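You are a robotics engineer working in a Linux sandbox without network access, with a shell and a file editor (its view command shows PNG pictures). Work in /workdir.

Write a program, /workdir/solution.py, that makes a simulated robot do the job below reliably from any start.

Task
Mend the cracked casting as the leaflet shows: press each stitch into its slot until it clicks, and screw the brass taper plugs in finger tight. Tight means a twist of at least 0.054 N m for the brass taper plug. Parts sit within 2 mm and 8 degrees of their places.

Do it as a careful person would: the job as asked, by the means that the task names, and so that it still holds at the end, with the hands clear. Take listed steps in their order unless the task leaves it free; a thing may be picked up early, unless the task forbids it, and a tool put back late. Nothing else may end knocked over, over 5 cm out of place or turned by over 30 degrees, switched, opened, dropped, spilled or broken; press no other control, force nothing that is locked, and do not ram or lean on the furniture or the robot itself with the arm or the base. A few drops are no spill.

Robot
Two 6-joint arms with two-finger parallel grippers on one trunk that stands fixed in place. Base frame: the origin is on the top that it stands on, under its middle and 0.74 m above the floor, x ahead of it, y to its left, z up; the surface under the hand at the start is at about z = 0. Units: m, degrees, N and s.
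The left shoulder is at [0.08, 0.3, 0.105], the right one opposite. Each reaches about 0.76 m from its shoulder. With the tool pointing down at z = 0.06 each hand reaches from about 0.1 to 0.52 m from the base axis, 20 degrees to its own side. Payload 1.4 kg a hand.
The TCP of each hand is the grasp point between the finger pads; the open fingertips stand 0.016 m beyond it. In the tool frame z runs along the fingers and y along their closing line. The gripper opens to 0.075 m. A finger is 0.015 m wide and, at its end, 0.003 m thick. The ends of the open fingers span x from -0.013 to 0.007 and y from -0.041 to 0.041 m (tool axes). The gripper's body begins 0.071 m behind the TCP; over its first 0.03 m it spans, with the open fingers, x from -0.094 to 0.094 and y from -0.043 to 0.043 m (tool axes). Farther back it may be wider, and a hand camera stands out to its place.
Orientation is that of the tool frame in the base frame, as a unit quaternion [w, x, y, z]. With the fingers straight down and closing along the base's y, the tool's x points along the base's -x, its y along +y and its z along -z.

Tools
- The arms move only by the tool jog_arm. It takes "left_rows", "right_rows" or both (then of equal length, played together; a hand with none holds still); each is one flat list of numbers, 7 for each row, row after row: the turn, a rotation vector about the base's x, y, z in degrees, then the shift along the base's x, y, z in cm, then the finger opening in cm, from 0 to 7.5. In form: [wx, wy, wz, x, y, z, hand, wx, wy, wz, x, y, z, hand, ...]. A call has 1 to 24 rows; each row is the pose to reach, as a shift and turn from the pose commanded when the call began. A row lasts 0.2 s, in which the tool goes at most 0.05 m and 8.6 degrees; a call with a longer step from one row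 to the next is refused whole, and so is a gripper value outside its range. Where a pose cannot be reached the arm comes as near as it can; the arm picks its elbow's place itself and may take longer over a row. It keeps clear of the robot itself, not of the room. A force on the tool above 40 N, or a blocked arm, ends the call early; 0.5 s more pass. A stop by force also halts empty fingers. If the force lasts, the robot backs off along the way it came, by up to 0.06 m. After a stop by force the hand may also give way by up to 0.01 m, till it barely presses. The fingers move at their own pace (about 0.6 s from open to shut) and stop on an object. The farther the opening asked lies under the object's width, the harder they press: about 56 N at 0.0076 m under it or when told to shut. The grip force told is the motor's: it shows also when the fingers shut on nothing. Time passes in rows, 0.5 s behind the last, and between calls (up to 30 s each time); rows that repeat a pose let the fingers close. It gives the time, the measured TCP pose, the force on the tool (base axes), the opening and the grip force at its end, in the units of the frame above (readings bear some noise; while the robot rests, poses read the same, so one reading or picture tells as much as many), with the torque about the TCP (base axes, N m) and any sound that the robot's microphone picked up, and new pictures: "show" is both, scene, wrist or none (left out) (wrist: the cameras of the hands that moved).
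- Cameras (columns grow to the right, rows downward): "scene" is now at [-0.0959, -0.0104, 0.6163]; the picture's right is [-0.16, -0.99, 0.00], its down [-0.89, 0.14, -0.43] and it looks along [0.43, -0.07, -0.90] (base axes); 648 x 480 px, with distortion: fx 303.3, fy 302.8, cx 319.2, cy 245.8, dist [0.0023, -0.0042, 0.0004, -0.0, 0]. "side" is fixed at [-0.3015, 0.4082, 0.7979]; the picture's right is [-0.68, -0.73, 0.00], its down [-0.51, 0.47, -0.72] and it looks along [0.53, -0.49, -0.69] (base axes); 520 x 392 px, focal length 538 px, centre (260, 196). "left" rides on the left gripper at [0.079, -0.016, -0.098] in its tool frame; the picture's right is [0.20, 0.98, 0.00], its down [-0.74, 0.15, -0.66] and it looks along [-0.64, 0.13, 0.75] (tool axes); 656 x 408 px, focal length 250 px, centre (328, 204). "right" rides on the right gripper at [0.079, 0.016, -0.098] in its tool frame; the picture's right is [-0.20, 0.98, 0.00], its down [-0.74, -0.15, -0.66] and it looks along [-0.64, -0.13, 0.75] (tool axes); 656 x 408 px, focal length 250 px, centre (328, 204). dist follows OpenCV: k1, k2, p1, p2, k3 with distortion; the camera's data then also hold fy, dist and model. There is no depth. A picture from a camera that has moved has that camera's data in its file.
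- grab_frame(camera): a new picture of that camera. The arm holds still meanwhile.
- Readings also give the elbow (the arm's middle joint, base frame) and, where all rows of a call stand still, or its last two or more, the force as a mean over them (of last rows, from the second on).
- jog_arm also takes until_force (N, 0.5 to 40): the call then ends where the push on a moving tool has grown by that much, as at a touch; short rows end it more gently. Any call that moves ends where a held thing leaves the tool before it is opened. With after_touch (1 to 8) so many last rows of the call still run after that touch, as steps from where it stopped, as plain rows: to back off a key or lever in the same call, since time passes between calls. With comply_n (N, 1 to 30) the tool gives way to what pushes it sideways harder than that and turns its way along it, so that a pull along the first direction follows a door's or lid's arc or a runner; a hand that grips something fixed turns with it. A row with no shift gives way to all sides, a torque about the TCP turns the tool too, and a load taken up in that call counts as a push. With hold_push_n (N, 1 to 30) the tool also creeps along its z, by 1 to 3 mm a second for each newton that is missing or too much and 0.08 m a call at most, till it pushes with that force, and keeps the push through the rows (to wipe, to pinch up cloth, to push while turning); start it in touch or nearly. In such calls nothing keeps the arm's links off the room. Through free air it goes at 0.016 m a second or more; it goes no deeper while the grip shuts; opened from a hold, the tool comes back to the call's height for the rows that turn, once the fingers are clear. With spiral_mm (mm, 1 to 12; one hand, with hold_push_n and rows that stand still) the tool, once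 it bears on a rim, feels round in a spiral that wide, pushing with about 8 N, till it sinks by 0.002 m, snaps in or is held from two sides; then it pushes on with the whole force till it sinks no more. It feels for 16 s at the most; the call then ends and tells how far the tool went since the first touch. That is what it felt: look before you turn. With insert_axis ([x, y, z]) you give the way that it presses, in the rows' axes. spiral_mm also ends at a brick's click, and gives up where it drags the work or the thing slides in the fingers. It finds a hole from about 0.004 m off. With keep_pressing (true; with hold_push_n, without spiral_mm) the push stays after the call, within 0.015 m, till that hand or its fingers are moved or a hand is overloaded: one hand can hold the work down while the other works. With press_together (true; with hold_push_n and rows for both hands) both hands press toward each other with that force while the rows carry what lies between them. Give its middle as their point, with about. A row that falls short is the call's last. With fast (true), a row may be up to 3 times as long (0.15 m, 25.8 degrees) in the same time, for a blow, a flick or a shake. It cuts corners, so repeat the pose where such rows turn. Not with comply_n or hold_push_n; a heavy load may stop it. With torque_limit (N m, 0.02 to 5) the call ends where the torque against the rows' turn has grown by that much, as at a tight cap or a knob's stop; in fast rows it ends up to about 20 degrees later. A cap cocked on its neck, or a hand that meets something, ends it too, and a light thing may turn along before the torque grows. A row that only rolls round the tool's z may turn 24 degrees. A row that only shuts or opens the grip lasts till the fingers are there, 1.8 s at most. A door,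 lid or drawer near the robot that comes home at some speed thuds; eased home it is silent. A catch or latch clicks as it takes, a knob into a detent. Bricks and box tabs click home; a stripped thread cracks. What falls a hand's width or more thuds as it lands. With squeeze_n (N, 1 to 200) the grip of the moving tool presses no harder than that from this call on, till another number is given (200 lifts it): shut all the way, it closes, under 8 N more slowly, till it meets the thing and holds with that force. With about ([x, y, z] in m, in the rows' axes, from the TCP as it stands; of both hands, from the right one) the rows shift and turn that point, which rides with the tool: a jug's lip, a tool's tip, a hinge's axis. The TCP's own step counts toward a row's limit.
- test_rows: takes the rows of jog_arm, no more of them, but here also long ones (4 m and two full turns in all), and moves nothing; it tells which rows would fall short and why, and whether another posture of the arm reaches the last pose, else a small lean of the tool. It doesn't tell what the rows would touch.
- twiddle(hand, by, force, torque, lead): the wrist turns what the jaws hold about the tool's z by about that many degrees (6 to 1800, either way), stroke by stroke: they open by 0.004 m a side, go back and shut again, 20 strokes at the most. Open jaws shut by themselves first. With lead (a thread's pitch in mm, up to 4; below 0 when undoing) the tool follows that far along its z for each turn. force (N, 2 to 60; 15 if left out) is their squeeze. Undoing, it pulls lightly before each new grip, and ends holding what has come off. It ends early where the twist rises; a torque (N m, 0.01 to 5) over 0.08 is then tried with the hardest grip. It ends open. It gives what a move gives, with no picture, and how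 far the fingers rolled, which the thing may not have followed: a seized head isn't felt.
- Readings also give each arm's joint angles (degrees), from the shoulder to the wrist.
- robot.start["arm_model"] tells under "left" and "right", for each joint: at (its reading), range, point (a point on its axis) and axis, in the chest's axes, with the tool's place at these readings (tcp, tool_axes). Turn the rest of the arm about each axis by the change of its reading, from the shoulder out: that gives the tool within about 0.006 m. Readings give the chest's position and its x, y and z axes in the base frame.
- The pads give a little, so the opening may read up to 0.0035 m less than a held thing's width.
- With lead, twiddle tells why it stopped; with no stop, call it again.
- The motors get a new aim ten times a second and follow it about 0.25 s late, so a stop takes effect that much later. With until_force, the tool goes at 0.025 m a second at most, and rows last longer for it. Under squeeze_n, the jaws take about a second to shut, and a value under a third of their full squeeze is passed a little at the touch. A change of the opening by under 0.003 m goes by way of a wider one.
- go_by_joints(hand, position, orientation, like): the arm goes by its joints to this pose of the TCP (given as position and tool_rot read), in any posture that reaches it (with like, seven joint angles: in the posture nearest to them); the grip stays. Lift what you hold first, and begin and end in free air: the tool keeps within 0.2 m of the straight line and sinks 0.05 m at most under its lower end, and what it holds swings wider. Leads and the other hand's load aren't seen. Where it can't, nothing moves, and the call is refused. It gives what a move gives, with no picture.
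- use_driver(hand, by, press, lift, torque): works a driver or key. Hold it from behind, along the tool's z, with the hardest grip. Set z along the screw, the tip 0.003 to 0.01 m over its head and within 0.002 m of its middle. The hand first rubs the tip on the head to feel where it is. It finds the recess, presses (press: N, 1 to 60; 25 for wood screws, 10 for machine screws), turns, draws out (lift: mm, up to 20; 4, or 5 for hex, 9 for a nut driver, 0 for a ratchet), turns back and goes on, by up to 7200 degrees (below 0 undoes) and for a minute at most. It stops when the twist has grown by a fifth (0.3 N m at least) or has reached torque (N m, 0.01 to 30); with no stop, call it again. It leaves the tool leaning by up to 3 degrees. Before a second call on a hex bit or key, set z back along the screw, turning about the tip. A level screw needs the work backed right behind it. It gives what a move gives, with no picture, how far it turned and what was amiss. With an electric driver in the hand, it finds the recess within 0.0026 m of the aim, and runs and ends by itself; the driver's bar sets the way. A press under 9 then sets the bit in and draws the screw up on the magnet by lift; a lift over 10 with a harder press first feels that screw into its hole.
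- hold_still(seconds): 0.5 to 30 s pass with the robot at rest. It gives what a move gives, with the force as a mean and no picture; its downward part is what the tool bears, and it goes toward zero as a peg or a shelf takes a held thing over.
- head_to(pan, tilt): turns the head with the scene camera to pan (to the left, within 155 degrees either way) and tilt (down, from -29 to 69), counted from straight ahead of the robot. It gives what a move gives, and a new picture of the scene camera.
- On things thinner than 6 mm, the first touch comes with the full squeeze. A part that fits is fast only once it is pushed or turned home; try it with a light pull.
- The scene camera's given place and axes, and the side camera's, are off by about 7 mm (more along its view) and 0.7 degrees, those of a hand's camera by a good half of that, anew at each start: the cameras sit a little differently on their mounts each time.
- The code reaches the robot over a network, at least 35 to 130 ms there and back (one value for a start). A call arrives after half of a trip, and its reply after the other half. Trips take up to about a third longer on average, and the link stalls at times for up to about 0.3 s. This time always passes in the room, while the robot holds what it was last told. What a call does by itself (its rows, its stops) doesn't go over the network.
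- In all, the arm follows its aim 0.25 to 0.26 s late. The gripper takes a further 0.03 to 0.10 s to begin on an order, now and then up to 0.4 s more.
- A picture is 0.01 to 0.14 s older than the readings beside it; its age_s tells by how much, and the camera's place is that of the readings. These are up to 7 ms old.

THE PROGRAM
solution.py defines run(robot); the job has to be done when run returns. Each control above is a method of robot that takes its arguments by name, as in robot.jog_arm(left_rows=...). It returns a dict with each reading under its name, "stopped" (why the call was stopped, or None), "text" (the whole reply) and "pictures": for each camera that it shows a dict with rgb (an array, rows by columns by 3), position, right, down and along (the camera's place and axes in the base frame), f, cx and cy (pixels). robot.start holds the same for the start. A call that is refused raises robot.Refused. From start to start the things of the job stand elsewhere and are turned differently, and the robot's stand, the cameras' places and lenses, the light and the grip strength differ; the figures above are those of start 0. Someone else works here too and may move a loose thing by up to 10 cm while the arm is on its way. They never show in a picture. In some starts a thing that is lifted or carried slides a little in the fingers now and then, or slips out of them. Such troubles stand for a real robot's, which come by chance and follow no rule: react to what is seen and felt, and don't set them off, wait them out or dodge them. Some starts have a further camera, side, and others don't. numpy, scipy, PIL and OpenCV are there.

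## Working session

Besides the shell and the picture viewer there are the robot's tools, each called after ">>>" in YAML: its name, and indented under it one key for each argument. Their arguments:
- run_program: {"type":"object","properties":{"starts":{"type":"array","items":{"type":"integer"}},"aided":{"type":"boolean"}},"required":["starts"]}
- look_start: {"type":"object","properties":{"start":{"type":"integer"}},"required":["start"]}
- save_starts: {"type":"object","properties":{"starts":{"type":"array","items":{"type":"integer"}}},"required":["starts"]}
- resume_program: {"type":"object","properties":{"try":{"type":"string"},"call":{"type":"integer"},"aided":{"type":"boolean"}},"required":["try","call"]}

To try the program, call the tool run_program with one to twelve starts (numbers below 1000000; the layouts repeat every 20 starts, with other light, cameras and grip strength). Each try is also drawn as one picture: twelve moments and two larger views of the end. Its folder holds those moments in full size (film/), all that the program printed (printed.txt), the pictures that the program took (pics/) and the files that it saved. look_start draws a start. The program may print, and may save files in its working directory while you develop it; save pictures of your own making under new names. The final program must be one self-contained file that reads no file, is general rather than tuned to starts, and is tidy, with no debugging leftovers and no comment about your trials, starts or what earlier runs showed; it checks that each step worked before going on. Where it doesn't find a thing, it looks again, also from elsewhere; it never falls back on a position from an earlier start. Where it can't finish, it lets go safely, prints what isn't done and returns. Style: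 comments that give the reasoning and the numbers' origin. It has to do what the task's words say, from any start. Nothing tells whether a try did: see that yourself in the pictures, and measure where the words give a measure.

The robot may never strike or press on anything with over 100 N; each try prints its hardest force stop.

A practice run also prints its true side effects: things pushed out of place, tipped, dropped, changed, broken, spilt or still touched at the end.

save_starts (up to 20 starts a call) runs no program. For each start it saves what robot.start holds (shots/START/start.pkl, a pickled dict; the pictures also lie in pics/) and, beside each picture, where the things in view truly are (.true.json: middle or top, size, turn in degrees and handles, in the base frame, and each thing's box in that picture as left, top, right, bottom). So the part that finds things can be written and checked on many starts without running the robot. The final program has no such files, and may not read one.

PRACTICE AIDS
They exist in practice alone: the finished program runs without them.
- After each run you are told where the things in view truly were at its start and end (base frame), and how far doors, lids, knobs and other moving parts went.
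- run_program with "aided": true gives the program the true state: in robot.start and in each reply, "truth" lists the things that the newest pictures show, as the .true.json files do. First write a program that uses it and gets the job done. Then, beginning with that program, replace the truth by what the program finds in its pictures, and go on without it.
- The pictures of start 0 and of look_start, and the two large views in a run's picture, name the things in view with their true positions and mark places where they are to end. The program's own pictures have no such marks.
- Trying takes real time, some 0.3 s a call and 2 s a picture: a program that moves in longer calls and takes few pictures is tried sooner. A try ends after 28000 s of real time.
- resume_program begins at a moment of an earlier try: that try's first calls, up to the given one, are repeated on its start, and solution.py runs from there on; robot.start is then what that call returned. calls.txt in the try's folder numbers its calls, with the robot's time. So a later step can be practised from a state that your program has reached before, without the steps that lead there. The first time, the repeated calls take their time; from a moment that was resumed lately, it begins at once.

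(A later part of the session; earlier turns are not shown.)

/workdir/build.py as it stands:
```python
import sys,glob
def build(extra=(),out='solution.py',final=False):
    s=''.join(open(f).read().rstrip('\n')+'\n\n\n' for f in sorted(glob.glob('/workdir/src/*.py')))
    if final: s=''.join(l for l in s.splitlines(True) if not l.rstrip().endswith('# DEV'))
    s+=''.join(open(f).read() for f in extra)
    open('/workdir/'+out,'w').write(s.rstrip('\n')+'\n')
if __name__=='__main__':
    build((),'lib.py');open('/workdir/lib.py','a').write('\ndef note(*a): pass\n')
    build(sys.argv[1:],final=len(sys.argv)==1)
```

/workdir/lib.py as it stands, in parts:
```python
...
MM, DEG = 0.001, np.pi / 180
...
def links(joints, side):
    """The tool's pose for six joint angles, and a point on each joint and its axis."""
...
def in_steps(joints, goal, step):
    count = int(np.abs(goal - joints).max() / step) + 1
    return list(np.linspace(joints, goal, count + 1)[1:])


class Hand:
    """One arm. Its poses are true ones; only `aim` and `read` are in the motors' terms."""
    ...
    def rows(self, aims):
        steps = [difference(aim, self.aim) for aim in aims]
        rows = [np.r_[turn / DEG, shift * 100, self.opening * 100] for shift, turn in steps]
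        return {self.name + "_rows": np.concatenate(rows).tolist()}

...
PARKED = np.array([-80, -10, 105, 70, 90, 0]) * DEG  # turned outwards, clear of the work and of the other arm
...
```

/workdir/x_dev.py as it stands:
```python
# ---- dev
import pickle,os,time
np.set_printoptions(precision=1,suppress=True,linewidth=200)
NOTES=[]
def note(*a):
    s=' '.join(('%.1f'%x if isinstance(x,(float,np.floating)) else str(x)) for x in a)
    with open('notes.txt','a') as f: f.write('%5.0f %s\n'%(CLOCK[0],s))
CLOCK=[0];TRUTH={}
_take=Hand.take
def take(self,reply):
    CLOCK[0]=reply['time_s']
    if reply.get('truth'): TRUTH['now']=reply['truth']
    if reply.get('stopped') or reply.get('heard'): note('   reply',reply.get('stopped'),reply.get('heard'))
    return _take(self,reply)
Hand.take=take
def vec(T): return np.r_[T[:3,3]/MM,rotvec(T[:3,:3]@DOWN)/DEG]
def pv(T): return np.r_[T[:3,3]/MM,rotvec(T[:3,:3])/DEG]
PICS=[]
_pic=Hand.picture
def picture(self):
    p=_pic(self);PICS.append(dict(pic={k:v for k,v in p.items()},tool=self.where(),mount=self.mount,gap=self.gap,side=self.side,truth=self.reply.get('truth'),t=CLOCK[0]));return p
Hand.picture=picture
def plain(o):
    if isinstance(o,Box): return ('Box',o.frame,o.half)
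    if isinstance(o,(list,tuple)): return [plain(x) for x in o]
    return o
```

View /workdir/v/a.png

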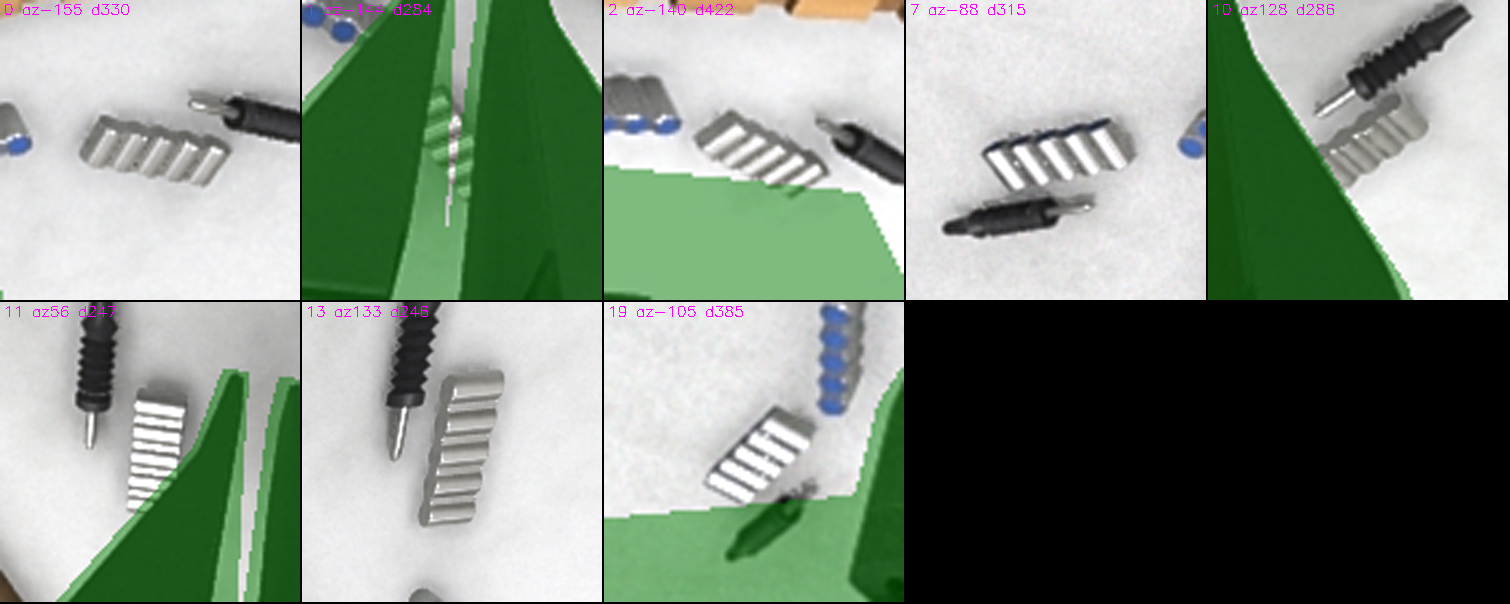

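>>> run_program:
  starts: [20,22,23,24,25,34,37,38]
  aided: true

```text
start 20: the program ran to its end; ended at 214 s after 110 calls; force stops 0; side effects: none; picture: runs/019_start20/film.png
truly, at the start (base frame, m): long stitch middle [0.337, 0.109, 0.009], turned 74.0 degrees; brass taper plug middle [0.334, -0.074, 0.018], turned -69.0 degrees; medium stitch middle [0.127, 0.045, 0.009], turned 54.0 degrees; brass taper plug middle [0.345, -0.296, 0.018], turned 179.0 degrees; medium stitch middle [0.197, -0.04, 0.009], turned -113.0 degrees; brass taper plug middle [0.327, -0.477, 0.018], turned 16.0 degrees; short stitch middle [0.259, 0.193, 0.009], turned -168.0 degrees; brass taper plug middle [0.161, -0.255, 0.006], turned 3.0 degrees; short stitch middle [0.184, 0.214, 0.009], turned -42.0 degrees; brass taper plug middle [0.125, -0.222, 0.018], turned -97.0 degrees; leaflet middle [0.514, -0.246, 0.133], turned -91.0 degrees; yellow plug middle [0.285, 0.337, 0.006], turned 179.0 degrees; winding tester middle [0.41, 0.455, 0.055], turned -90.0 degrees; black plug middle [0.253, 0.281, 0.006], turned 179.0 degrees; blue plug middle [0.221, 0.337, 0.006], turned 179.0 degrees; drilled block middle [0.24, -0.42, 0.011], turned -90.0 degrees
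truly, at the end (base frame, m): long stitch middle [0.337, 0.109, 0.009], turned 74.0 degrees; brass taper plug middle [0.334, -0.074, 0.018], turned -69.0 degrees; medium stitch middle [0.127, 0.045, 0.009], turned 54.0 degrees; brass taper plug middle [0.345, -0.296, 0.018], turned 179.0 degrees; medium stitch middle [0.197, -0.04, 0.009], turned -113.0 degrees; brass taper plug middle [0.327, -0.477, 0.018], turned 16.0 degrees; short stitch middle [0.259, 0.193, 0.009], turned -168.0 degrees; brass taper plug middle [0.161, -0.255, 0.006], turned 3.0 degrees; short stitch middle [0.184, 0.214, 0.009], turned -42.0 degrees; brass taper plug middle [0.125, -0.222, 0.018], turned -97.0 degrees; drilled block middle [0.24, -0.42, 0.011], turned -90.0 degrees; red plug middle [0.157, 0.337, 0.006], turned 179.0 degrees; blue plug middle [0.221, 0.337, 0.006], turned 179.0 degrees; grey plug middle [0.125, 0.281, 0.006], turned 179.0 degrees; brown plug middle [0.189, 0.281, 0.006], turned 179.0 degrees; yellow plug middle [0.285, 0.337, 0.006], turned 179.0 degrees

start 22: the program ran to its end; ended at 207 s after 100 calls; force stops 0; side effects: none; picture: runs/019_start22/film.png
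truly, at the start (base frame, m): long stitch middle [0.246, -0.004, 0.009], turned 118.0 degrees; brass taper plug middle [0.464, -0.244, 0.018], turned -133.0 degrees; medium stitch middle [0.414, 0.053, 0.009], turned 54.0 degrees; brass taper plug middle [0.424, -0.227, 0.018], turned 32.0 degrees; medium stitch middle [0.205, 0.157, 0.009], turned 171.0 degrees; brass taper plug middle [0.268, -0.366, 0.006], turned -151.0 degrees; short stitch middle [0.446, -0.001, 0.009], turned 124.0 degrees; brass taper plug middle [0.242, -0.415, 0.018], turned -92.0 degrees; short stitch middle [0.425, 0.172, 0.009], turned 82.0 degrees; brass taper plug middle [0.271, -0.393, 0.018], turned 151.0 degrees; black plug middle [0.353, 0.331, 0.006], turned 179.0 degrees; yellow plug middle [0.385, 0.387, 0.006], turned 179.0 degrees; brown plug middle [0.289, 0.331, 0.006], turned 179.0 degrees; blue plug middle [0.321, 0.387, 0.006], turned 179.0 degrees; red plug middle [0.257, 0.387, 0.006], turned 179.0 degrees; drilled block middle [0.216, -0.282, 0.011], turned -77.0 degrees
truly, at the end (base frame, m): long stitch middle [0.246, -0.004, 0.009], turned 118.0 degrees; brass taper plug middle [0.464, -0.244, 0.018], turned -133.0 degrees; medium stitch middle [0.414, 0.053, 0.009], turned 54.0 degrees; brass taper plug middle [0.424, -0.227, 0.018], turned 32.0 degrees; medium stitch middle [0.205, 0.157, 0.009], turned 171.0 degrees; brass taper plug middle [0.268, -0.366, 0.006], turned -151.0 degrees; short stitch middle [0.446, -0.001, 0.009], turned 124.0 degrees; brass taper plug middle [0.242, -0.415, 0.018], turned -92.0 degrees; short stitch middle [0.425, 0.172, 0.009], turned 82.0 degrees; brass taper plug middle [0.271, -0.393, 0.018], turned 151.0 degrees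; red plug middle [0.257, 0.387, 0.006], turned 179.0 degrees; grey plug middle [0.225, 0.331, 0.006], turned 179.0 degrees; drilled block middle [0.216, -0.282, 0.011], turned -77.0 degrees; blue plug middle [0.321, 0.387, 0.006], turned 179.0 degrees; brown plug middle [0.289, 0.331, 0.006], turned 179.0 degrees; yellow plug middle [0.385, 0.387, 0.006], turned 179.0 degrees

start 23: the program ran to its end; ended at 219 s after 109 calls; force stops 0; side effects: none; picture: runs/019_start23/film.png
truly, at the start (base frame, m): long stitch middle [0.326, 0.274, 0.009], turned -130.0 degrees; brass taper plug middle [0.35, -0.195, 0.018], turned 178.0 degrees; medium stitch middle [0.139, 0.202, 0.009], turned 31.0 degrees; brass taper plug middle [0.124, -0.336, 0.018], turned 40.0 degrees; medium stitch middle [0.127, 0.114, 0.009], turned 8.0 degrees; brass taper plug middle [0.129, -0.123, 0.018], turned 42.0 degrees; short stitch middle [0.192, 0.064, 0.009], turned -86.0 degrees; brass taper plug middle [0.129, -0.011, 0.018], turned 56.0 degrees; short stitch middle [0.349, 0.181, 0.009], turned 80.0 degrees; brass taper plug middle [0.337, -0.319, 0.018], turned -68.0 degrees; drilled block middle [0.24, -0.32, 0.011], turned -90.0 degrees; black plug middle [0.253, 0.381, 0.006], turned 179.0 degrees; leaflet middle [0.529, -0.14, 0.133], turned -96.0 degrees; yellow plug middle [0.285, 0.437, 0.006], turned 179.0 degrees; grooved block middle [0.24, 0.18, 0.01], turned -90.0 degrees; brown plug middle [0.189, 0.381, 0.006], turned 179.0 degrees
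truly, at the end (base frame, m): long stitch middle [0.326, 0.274, 0.009], turned -130.0 degrees; brass taper plug middle [0.35, -0.195, 0.018], turned 178.0 degrees; medium stitch middle [0.139, 0.202, 0.009], turned 31.0 degrees; brass taper plug middle [0.124, -0.336, 0.018], turned 40.0 degrees; medium stitch middle [0.127, 0.114, 0.009], turned 8.0 degrees; brass taper plug middle [0.129, -0.123, 0.018], turned 42.0 degrees; short stitch middle [0.192, 0.064, 0.009], turned -86.0 degrees; brass taper plug middle [0.129, -0.011, 0.018], turned 56.0 degrees; short stitch middle [0.349, 0.181, 0.009], turned 80.0 degrees; brass taper plug middle [0.337, -0.319, 0.018], turned -68.0 degrees; blue plug middle [0.221, 0.437, 0.006], turned 179.0 degrees; brown plug middle [0.189, 0.381, 0.006], turned 179.0 degrees; yellow plug middle [0.285, 0.437, 0.006], turned 179.0 degrees; black plug middle [0.253, 0.381, 0.006], turned 179.0 degrees; yellow cloth middle [0.23, -0.766, 0.015], its own corners [[0.179, -0.763, 0.001], [0.183, -0.844, 0.001], [0.272, -0.78, 0.001], [0.232, -0.673, 0.001]], 25% lying open; drilled block middle [0.24, -0.32, 0.011], turned -90.0 degrees

start 24: the program ran to its end; ended at 193 s after 108 calls; force stops 0; side effects: none; picture: runs/019_start24/film.png
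truly, at the start (base frame, m): long stitch middle [0.173, -0.068, 0.009], turned -7.0 degrees; brass taper plug middle [0.205, -0.611, 0.018], turned -64.0 degrees; medium stitch middle [0.272, 0.132, 0.009], turned -149.0 degrees; brass taper plug middle [0.335, -0.237, 0.018], turned -174.0 degrees; medium stitch middle [0.185, 0.028, 0.009], turned 25.0 degrees; brass taper plug middle [0.341, -0.508, 0.018], turned -158.0 degrees; short stitch middle [0.36, -0.293, 0.009], turned -30.0 degrees; brass taper plug middle [0.242, -0.47, 0.029], turned -56.0 degrees; short stitch middle [0.324, 0.151, 0.009], turned 103.0 degrees; brass taper plug middle [0.16, -0.509, 0.018], turned -47.0 degrees; leaflet middle [0.523, -0.302, 0.133], turned -87.0 degrees; winding tester middle [0.41, 0.405, 0.055], turned -90.0 degrees; yellow plug middle [0.285, 0.287, 0.006], turned 179.0 degrees; black plug middle [0.253, 0.231, 0.006], turned 179.0 degrees; blue plug middle [0.221, 0.287, 0.006], turned 179.0 degrees; drilled block middle [0.266, -0.471, 0.011], turned -92.0 degrees
truly, at the end (base frame, m): long stitch middle [0.173, -0.068, 0.009], turned -7.0 degrees; brass taper plug middle [0.205, -0.611, 0.018], turned -64.0 degrees; medium stitch middle [0.272, 0.132, 0.009], turned -149.0 degrees; brass taper plug middle [0.335, -0.237, 0.018], turned -174.0 degrees; medium stitch middle [0.185, 0.028, 0.009], turned 25.0 degrees; brass taper plug middle [0.341, -0.508, 0.018], turned -158.0 degrees; short stitch middle [0.36, -0.293, 0.009], turned -30.0 degrees; brass taper plug middle [0.242, -0.47, 0.029], turned -56.0 degrees; short stitch middle [0.324, 0.151, 0.009], turned 103.0 degrees; brass taper plug middle [0.16, -0.509, 0.018], turned -47.0 degrees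; drilled block middle [0.266, -0.471, 0.011], turned -92.0 degrees; red plug middle [0.157, 0.287, 0.006], turned 179.0 degrees; blue plug middle [0.221, 0.287, 0.006], turned 179.0 degrees; electric motor middle [0.385, 0.67, 0.073], turned -90.0 degrees; grey plug middle [0.125, 0.231, 0.006], turned 179.0 degrees; yellow plug middle [0.285, 0.287, 0.006], turned 179.0 degrees

start 25: the program crashed; ended at 158 s after 98 calls; force stops 0; side effects: none; picture: runs/019_start25/film.png
truly, at the start (base frame, m): long stitch middle [0.387, 0.125, 0.009], turned 158.0 degrees; medium stitch middle [0.176, 0.006, 0.025], turned -93.0 degrees; brass taper plug middle [0.349, -0.349, 0.018], turned -112.0 degrees; medium stitch middle [0.396, 0.043, 0.009], turned -168.0 degrees; short stitch middle [0.358, 0.189, 0.009], turned 123.0 degrees; brass taper plug middle [0.411, -0.187, 0.018], turned -48.0 degrees; short stitch middle [0.26, 0.22, 0.009], turned -36.0 degrees; brass taper plug middle [0.226, -0.554, 0.018], turned 126.0 degrees; yellow plug middle [0.335, 0.337, 0.006], turned 179.0 degrees; black plug middle [0.303, 0.281, 0.006], turned 179.0 degrees; blue plug middle [0.271, 0.337, 0.006], turned 179.0 degrees; winding tester middle [0.46, 0.455, 0.055], turned -90.0 degrees; brown plug middle [0.239, 0.281, 0.006], turned 179.0 degrees; drilled block middle [0.29, -0.42, 0.011], turned -90.0 degrees; leaflet middle [0.558, -0.154, 0.133], turned -86.0 degrees; red plug middle [0.207, 0.337, 0.006], turned 179.0 degrees
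truly, at the end (base frame, m): long stitch middle [0.387, 0.125, 0.009], turned 158.0 degrees; brass taper plug middle [0.224, -0.433, 0.018], turned -104.0 degrees; medium stitch middle [0.176, 0.006, 0.025], turned -93.0 degrees; brass taper plug middle [0.349, -0.349, 0.018], turned -112.0 degrees; medium stitch middle [0.396, 0.043, 0.009], turned -168.0 degrees; brass taper plug middle [0.189, -0.411, 0.018], turned 72.0 degrees; short stitch middle [0.358, 0.189, 0.009], turned 123.0 degrees; brass taper plug middle [0.411, -0.187, 0.018], turned -48.0 degrees; short stitch middle [0.26, 0.22, 0.009], turned -36.0 degrees; brass taper plug middle [0.226, -0.554, 0.018], turned 126.0 degrees; grooved block middle [0.154, -0.029, 0.01], turned -93.0 degrees; drilled block middle [0.29, -0.42, 0.011], turned -90.0 degrees; grey plug middle [0.175, 0.281, 0.006], turned 179.0 degrees; brown plug middle [0.239, 0.281, 0.006], turned 179.0 degrees; leaflet middle [0.558, -0.154, 0.133], turned -86.0 degrees; yellow cloth middle [0.28, -0.866, 0.015], its own corners [[0.229, -0.863, 0.001], [0.233, -0.944, 0.001], [0.322, -0.88, 0.001], [0.282, -0.773, 0.001]], 25% lying open
Traceback (most recent call last):
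  File "solution.py", line 1167, in run
    for k,v in zip(range(20),c.look_around()):
               ~~~^^^^^^^^^^^^^^^^^^^^^^^^^^^
  File "solution.py", line 1116, in look_around
    self.travel(hand, tool)
    ~~~~~~~~~~~^^^^^^^^^^^^
  File "solution.py", line 1010, in travel
    self.park()
    ~~~~~~~~~^^
  File "solution.py", line 1005, in park
    self.working.follow(self.route(self.working, PARKED))
                        ~~~~~~~~~~^^^^^^^^^^^^^^^^^^^^^^
  File "solution.py", line 1000, in route
    raise Trouble("no free way")
<run_path>.Trouble: no free way

start 34: the program ran to its end; ended at 201 s after 100 calls; force stops 0; side effects: none; picture: runs/019_start34/film.png
truly, at the start (base frame, m): long stitch middle [0.244, 0.102, 0.009], turned 101.0 degrees; brass taper plug middle [0.223, -0.36, 0.018], turned -44.0 degrees; medium stitch middle [0.357, 0.166, 0.009], turned -143.0 degrees; brass taper plug middle [0.285, -0.509, 0.018], turned 95.0 degrees; medium stitch middle [0.264, 0.028, 0.009], turned 162.0 degrees; brass taper plug middle [0.452, -0.33, 0.018], turned 17.0 degrees; short stitch middle [0.248, -0.066, 0.009], turned -112.0 degrees; brass taper plug middle [0.331, -0.235, 0.031], turned 15.0 degrees; short stitch middle [0.436, -0.138, 0.009], turned -134.0 degrees; brass taper plug middle [0.255, -0.444, 0.006], turned 67.0 degrees; yellow plug middle [0.385, 0.287, 0.006], turned 179.0 degrees; black plug middle [0.353, 0.231, 0.006], turned 179.0 degrees; blue plug middle [0.321, 0.287, 0.006], turned 179.0 degrees; winding tester middle [0.51, 0.405, 0.055], turned -90.0 degrees; brown plug middle [0.289, 0.231, 0.006], turned 179.0 degrees; red plug middle [0.257, 0.287, 0.006], turned 179.0 degrees
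truly, at the end (base frame, m): long stitch middle [0.244, 0.102, 0.009], turned 101.0 degrees; brass taper plug middle [0.223, -0.36, 0.018], turned -44.0 degrees; medium stitch middle [0.357, 0.166, 0.009], turned -143.0 degrees; brass taper plug middle [0.285, -0.509, 0.018], turned 95.0 degrees; medium stitch middle [0.264, 0.028, 0.009], turned 162.0 degrees; brass taper plug middle [0.452, -0.33, 0.018], turned 17.0 degrees; short stitch middle [0.248, -0.066, 0.009], turned -112.0 degrees; brass taper plug middle [0.331, -0.235, 0.031], turned 15.0 degrees; short stitch middle [0.436, -0.138, 0.009], turned -134.0 degrees; brass taper plug middle [0.255, -0.444, 0.006], turned 67.0 degrees; drilled block middle [0.319, -0.442, 0.011], turned -69.0 degrees; red plug middle [0.257, 0.287, 0.006], turned 179.0 degrees; grey plug middle [0.225, 0.231, 0.006], turned 179.0 degrees; blue plug middle [0.321, 0.287, 0.006], turned 179.0 degrees; brown plug middle [0.289, 0.231, 0.006], turned 179.0 degrees; yellow plug middle [0.385, 0.287, 0.006], turned 179.0 degrees

start 37: the program crashed; ended at 153 s after 98 calls; force stops 0; side effects: none; picture: runs/019_start37/film.png
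truly, at the start (base frame, m): long stitch middle [0.138, -0.221, 0.009], turned 176.0 degrees; brass taper plug middle [0.16, -0.485, 0.018], turned -118.0 degrees; medium stitch middle [0.127, -0.033, 0.009], turned 167.0 degrees; brass taper plug middle [0.152, -0.379, 0.018], turned 147.0 degrees; medium stitch middle [0.334, 0.049, 0.009], turned -171.0 degrees; brass taper plug middle [0.358, -0.298, 0.018], turned -56.0 degrees; short stitch middle [0.352, -0.073, 0.009], turned 5.0 degrees; brass taper plug middle [0.202, -0.366, 0.018], turned -155.0 degrees; short stitch middle [0.349, -0.173, 0.009], turned -103.0 degrees; winding tester middle [0.41, 0.405, 0.055], turned -90.0 degrees; drilled block middle [0.24, -0.47, 0.011], turned -90.0 degrees; yellow plug middle [0.285, 0.287, 0.006], turned 179.0 degrees; black plug middle [0.253, 0.231, 0.006], turned 179.0 degrees; blue plug middle [0.221, 0.287, 0.006], turned 179.0 degrees; brown plug middle [0.189, 0.231, 0.006], turned 179.0 degrees; wiring chart middle [0.584, 0.48, 0.198], turned -90.0 degrees
truly, at the end (base frame, m): long stitch middle [0.138, -0.221, 0.009], turned 176.0 degrees; medium stitch middle [0.127, -0.033, 0.009], turned 167.0 degrees; brass taper plug middle [0.152, -0.379, 0.018], turned 147.0 degrees; medium stitch middle [0.334, 0.049, 0.009], turned -171.0 degrees; brass taper plug middle [0.358, -0.298, 0.018], turned -56.0 degrees; short stitch middle [0.352, -0.073, 0.009], turned 5.0 degrees; brass taper plug middle [0.202, -0.366, 0.018], turned -155.0 degrees; short stitch middle [0.349, -0.173, 0.009], turned -103.0 degrees; brass taper plug middle [0.127, -0.42, 0.018], turned -74.0 degrees; grooved block middle [0.161, 0.065, 0.01], turned -72.0 degrees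; drilled block middle [0.24, -0.47, 0.011], turned -90.0 degrees; grey plug middle [0.125, 0.231, 0.006], turned 179.0 degrees; brown plug middle [0.189, 0.231, 0.006], turned 179.0 degrees; black plug middle [0.253, 0.231, 0.006], turned 179.0 degrees; red plug middle [0.157, 0.287, 0.006], turned 179.0 degrees; yellow plug middle [0.285, 0.287, 0.006], turned 179.0 degrees
Traceback (most recent call last):
  File "solution.py", line 1167, in run
    for k,v in zip(range(20),c.look_around()):
               ~~~^^^^^^^^^^^^^^^^^^^^^^^^^^^
  File "solution.py", line 1116, in look_around
    self.travel(hand, tool)
    ~~~~~~~~~~~^^^^^^^^^^^^
  File "solution.py", line 1010, in travel
    self.park()
    ~~~~~~~~~^^
  File "solution.py", line 1005, in park
    self.working.follow(self.route(self.working, PARKED))
                        ~~~~~~~~~~^^^^^^^^^^^^^^^^^^^^^^
  File "solution.py", line 1000, in route
    raise Trouble("no free way")
<run_path>.Trouble: no free way

start 38: the program crashed; ended at 174 s after 104 calls; force stops 0; side effects: none; picture: runs/019_start38/film.png
truly, at the start (base frame, m): long stitch middle [0.348, 0.224, 0.009], turned -165.0 degrees; brass taper plug middle [0.4, -0.464, 0.018], turned 113.0 degrees; medium stitch middle [0.369, 0.014, 0.009], turned -57.0 degrees; brass taper plug middle [0.221, -0.431, 0.018], turned 46.0 degrees; medium stitch middle [0.206, 0.039, 0.009], turned 138.0 degrees; brass taper plug middle [0.354, -0.404, 0.018], turned 115.0 degrees; short stitch middle [0.224, 0.123, 0.015], turned -113.0 degrees; brass taper plug middle [0.208, -0.49, 0.018], turned 81.0 degrees; short stitch middle [0.296, 0.204, 0.009], turned 146.0 degrees; brass taper plug middle [0.192, -0.229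, 0.018], turned 94.0 degrees; yellow plug middle [0.335, 0.337, 0.006], turned 179.0 degrees; black plug middle [0.303, 0.281, 0.006], turned 179.0 degrees; blue plug middle [0.271, 0.337, 0.006], turned 179.0 degrees; winding tester middle [0.46, 0.455, 0.055], turned -90.0 degrees; brown plug middle [0.239, 0.281, 0.006], turned 179.0 degrees; drilled block middle [0.29, -0.42, 0.011], turned -90.0 degrees
truly, at the end (base frame, m): long stitch middle [0.348, 0.224, 0.009], turned -165.0 degrees; brass taper plug middle [0.4, -0.464, 0.018], turned 113.0 degrees; medium stitch middle [0.369, 0.014, 0.009], turned -57.0 degrees; brass taper plug middle [0.221, -0.431, 0.018], turned 46.0 degrees; medium stitch middle [0.206, 0.039, 0.009], turned 138.0 degrees; brass taper plug middle [0.354, -0.404, 0.018], turned 115.0 degrees; short stitch middle [0.224, 0.123, 0.015], turned -113.0 degrees; brass taper plug middle [0.208, -0.49, 0.018], turned 81.0 degrees; short stitch middle [0.296, 0.204, 0.009], turned 146.0 degrees; brass taper plug middle [0.192, -0.229, 0.018], turned 94.0 degrees; grooved block middle [0.29, 0.08, 0.01], turned -90.0 degrees; drilled block middle [0.29, -0.42, 0.011], turned -90.0 degrees; grey plug middle [0.175, 0.281, 0.006], turned 179.0 degrees; leaflet middle [0.527, -0.126, 0.133], turned -93.0 degrees; brown plug middle [0.239, 0.281, 0.006], turned 179.0 degrees; yellow cloth middle [0.28, -0.866, 0.015], its own corners [[0.229, -0.863, 0.001], [0.233, -0.944, 0.001], [0.322, -0.88, 0.001], [0.282, -0.773, 0.001]], 25% lying open
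Traceback (most recent call last):
  File "solution.py", line 1167, in run
    for k,v in zip(range(20),c.look_around()):
               ~~~^^^^^^^^^^^^^^^^^^^^^^^^^^^
  File "solution.py", line 1116, in look_around
    self.travel(hand, tool)
    ~~~~~~~~~~~^^^^^^^^^^^^
  File "solution.py", line 1013, in travel
    hand.follow(self.route(hand, hand.readings_for(tool)))
                ~~~~~~~~~~^^^^^^^^^^^^^^^^^^^^^^^^^^^^^^^
  File "solution.py", line 1000, in route
    raise Trouble("no free way")
<run_path>.Trouble: no free way
```

```bash
cd /workdir && for s in 25 37 38; do tail -1 runs/019_start$s/notes.txt; tail -4 runs/019_start$s/calls.txt | cut -c1-200; grep -c test_rows runs/019_start$s/calls.txt; done; ls runs/019_start25
```

```text
  158 view left [ 156.7  -68.6  101.3   15.2   -0.3 -178.9]
95 158.2 s test_rows
96 158.3 s test_rows
97 158.4 s test_rows
98 158.5 s test_rows
18
  152 view left [ 156.5  -67.3  100.    14.9    0.  -178.8]
95 152.6 s test_rows
96 152.7 s test_rows
97 152.8 s test_rows
98 152.9 s test_rows
21
  173 view left [156.7 -68.4 100.3 -15.3   0.4 178.9]
101 173.9 s test_rows
102 174.1 s test_rows
103 174.2 s test_rows
104 174.4 s test_rows
21
calls.txt
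film
film.png
notes.txt
pics
printed.txt
solution.py
```

```bash
cd /workdir && sed -n 84,90p runs/019_start25/calls.txt | cut -c1-150; cat > e11.py <<'E'
def run(robot):
    h=Hand(robot,'left');h.opening=0.01;print(vec(h.read),h.joints/DEG)
    for path in (in_steps(h.joints,PARKED,3*DEG)[::-3][::-1],[h.joints],in_steps(h.joints,h.joints+np.eye(6)[0]*-20*DEG,5*DEG)):
        print(len(path),robot.test_rows(**h.rows([links(q,1)[0] for q in path]))['text'][:300])
E
python3 build.py x_dev.py e11.py
```

```text
84 153.1 s jog_arm
85 153.2 s test_rows
86 153.2 s test_rows
87 156.6 s jog_arm
88 157.6 s jog_arm
89 157.7 s test_rows
90 157.8 s test_rows
```

>>> resume_program:
  try: "019_start25"
  call: 88

```text
start 25: the program ran to its end; ended at 158 s after 3 calls; force stops 0; side effects: none; picture: runs/020_start25/film.png
truly, at the start (base frame, m): long stitch middle [0.387, 0.125, 0.009], turned 158.0 degrees; medium stitch middle [0.176, 0.006, 0.025], turned -93.0 degrees; brass taper plug middle [0.349, -0.349, 0.018], turned -112.0 degrees; medium stitch middle [0.396, 0.043, 0.009], turned -168.0 degrees; short stitch middle [0.358, 0.189, 0.009], turned 123.0 degrees; brass taper plug middle [0.411, -0.187, 0.018], turned -48.0 degrees; short stitch middle [0.26, 0.22, 0.009], turned -36.0 degrees; brass taper plug middle [0.226, -0.554, 0.018], turned 126.0 degrees; yellow plug middle [0.335, 0.337, 0.006], turned 179.0 degrees; black plug middle [0.303, 0.281, 0.006], turned 179.0 degrees; blue plug middle [0.271, 0.337, 0.006], turned 179.0 degrees; winding tester middle [0.46, 0.455, 0.055], turned -90.0 degrees; brown plug middle [0.239, 0.281, 0.006], turned 179.0 degrees; drilled block middle [0.29, -0.42, 0.011], turned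 -90.0 degrees; leaflet middle [0.558, -0.154, 0.133], turned -86.0 degrees; red plug middle [0.207, 0.337, 0.006], turned 179.0 degrees
truly, at the end (base frame, m): long stitch middle [0.387, 0.125, 0.009], turned 158.0 degrees; brass taper plug middle [0.224, -0.433, 0.018], turned -104.0 degrees; medium stitch middle [0.176, 0.006, 0.025], turned -93.0 degrees; brass taper plug middle [0.349, -0.349, 0.018], turned -112.0 degrees; medium stitch middle [0.396, 0.043, 0.009], turned -168.0 degrees; brass taper plug middle [0.189, -0.411, 0.018], turned 72.0 degrees; short stitch middle [0.358, 0.189, 0.009], turned 123.0 degrees; brass taper plug middle [0.411, -0.187, 0.018], turned -48.0 degrees; short stitch middle [0.26, 0.22, 0.009], turned -36.0 degrees; brass taper plug middle [0.226, -0.554, 0.018], turned 126.0 degrees; grooved block middle [0.154, -0.029, 0.01], turned -93.0 degrees; drilled block middle [0.29, -0.42, 0.011], turned -90.0 degrees; grey plug middle [0.175, 0.281, 0.006], turned 179.0 degrees; brown plug middle [0.239, 0.281, 0.006], turned 179.0 degrees; leaflet middle [0.558, -0.154, 0.133], turned -86.0 degrees; yellow cloth middle [0.28, -0.866, 0.015], its own corners [[0.229, -0.863, 0.001], [0.233, -0.944, 0.001], [0.322, -0.88, 0.001], [0.282, -0.773, 0.001]], 25% lying open
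[ 175.2  -56.1  100.3   12.9    2.9 -178.6] [ 82.5  21.1  87.   72.8  98.4 -96.5]
19 left hand would fall short: row 14 (row 14: joint 6 at its end (1 is at the shoulder); short by 0.03 m and 260.0 degrees; another posture of the arm reaches the last pose)
1 every row is in reach
5 every row is in reach
```

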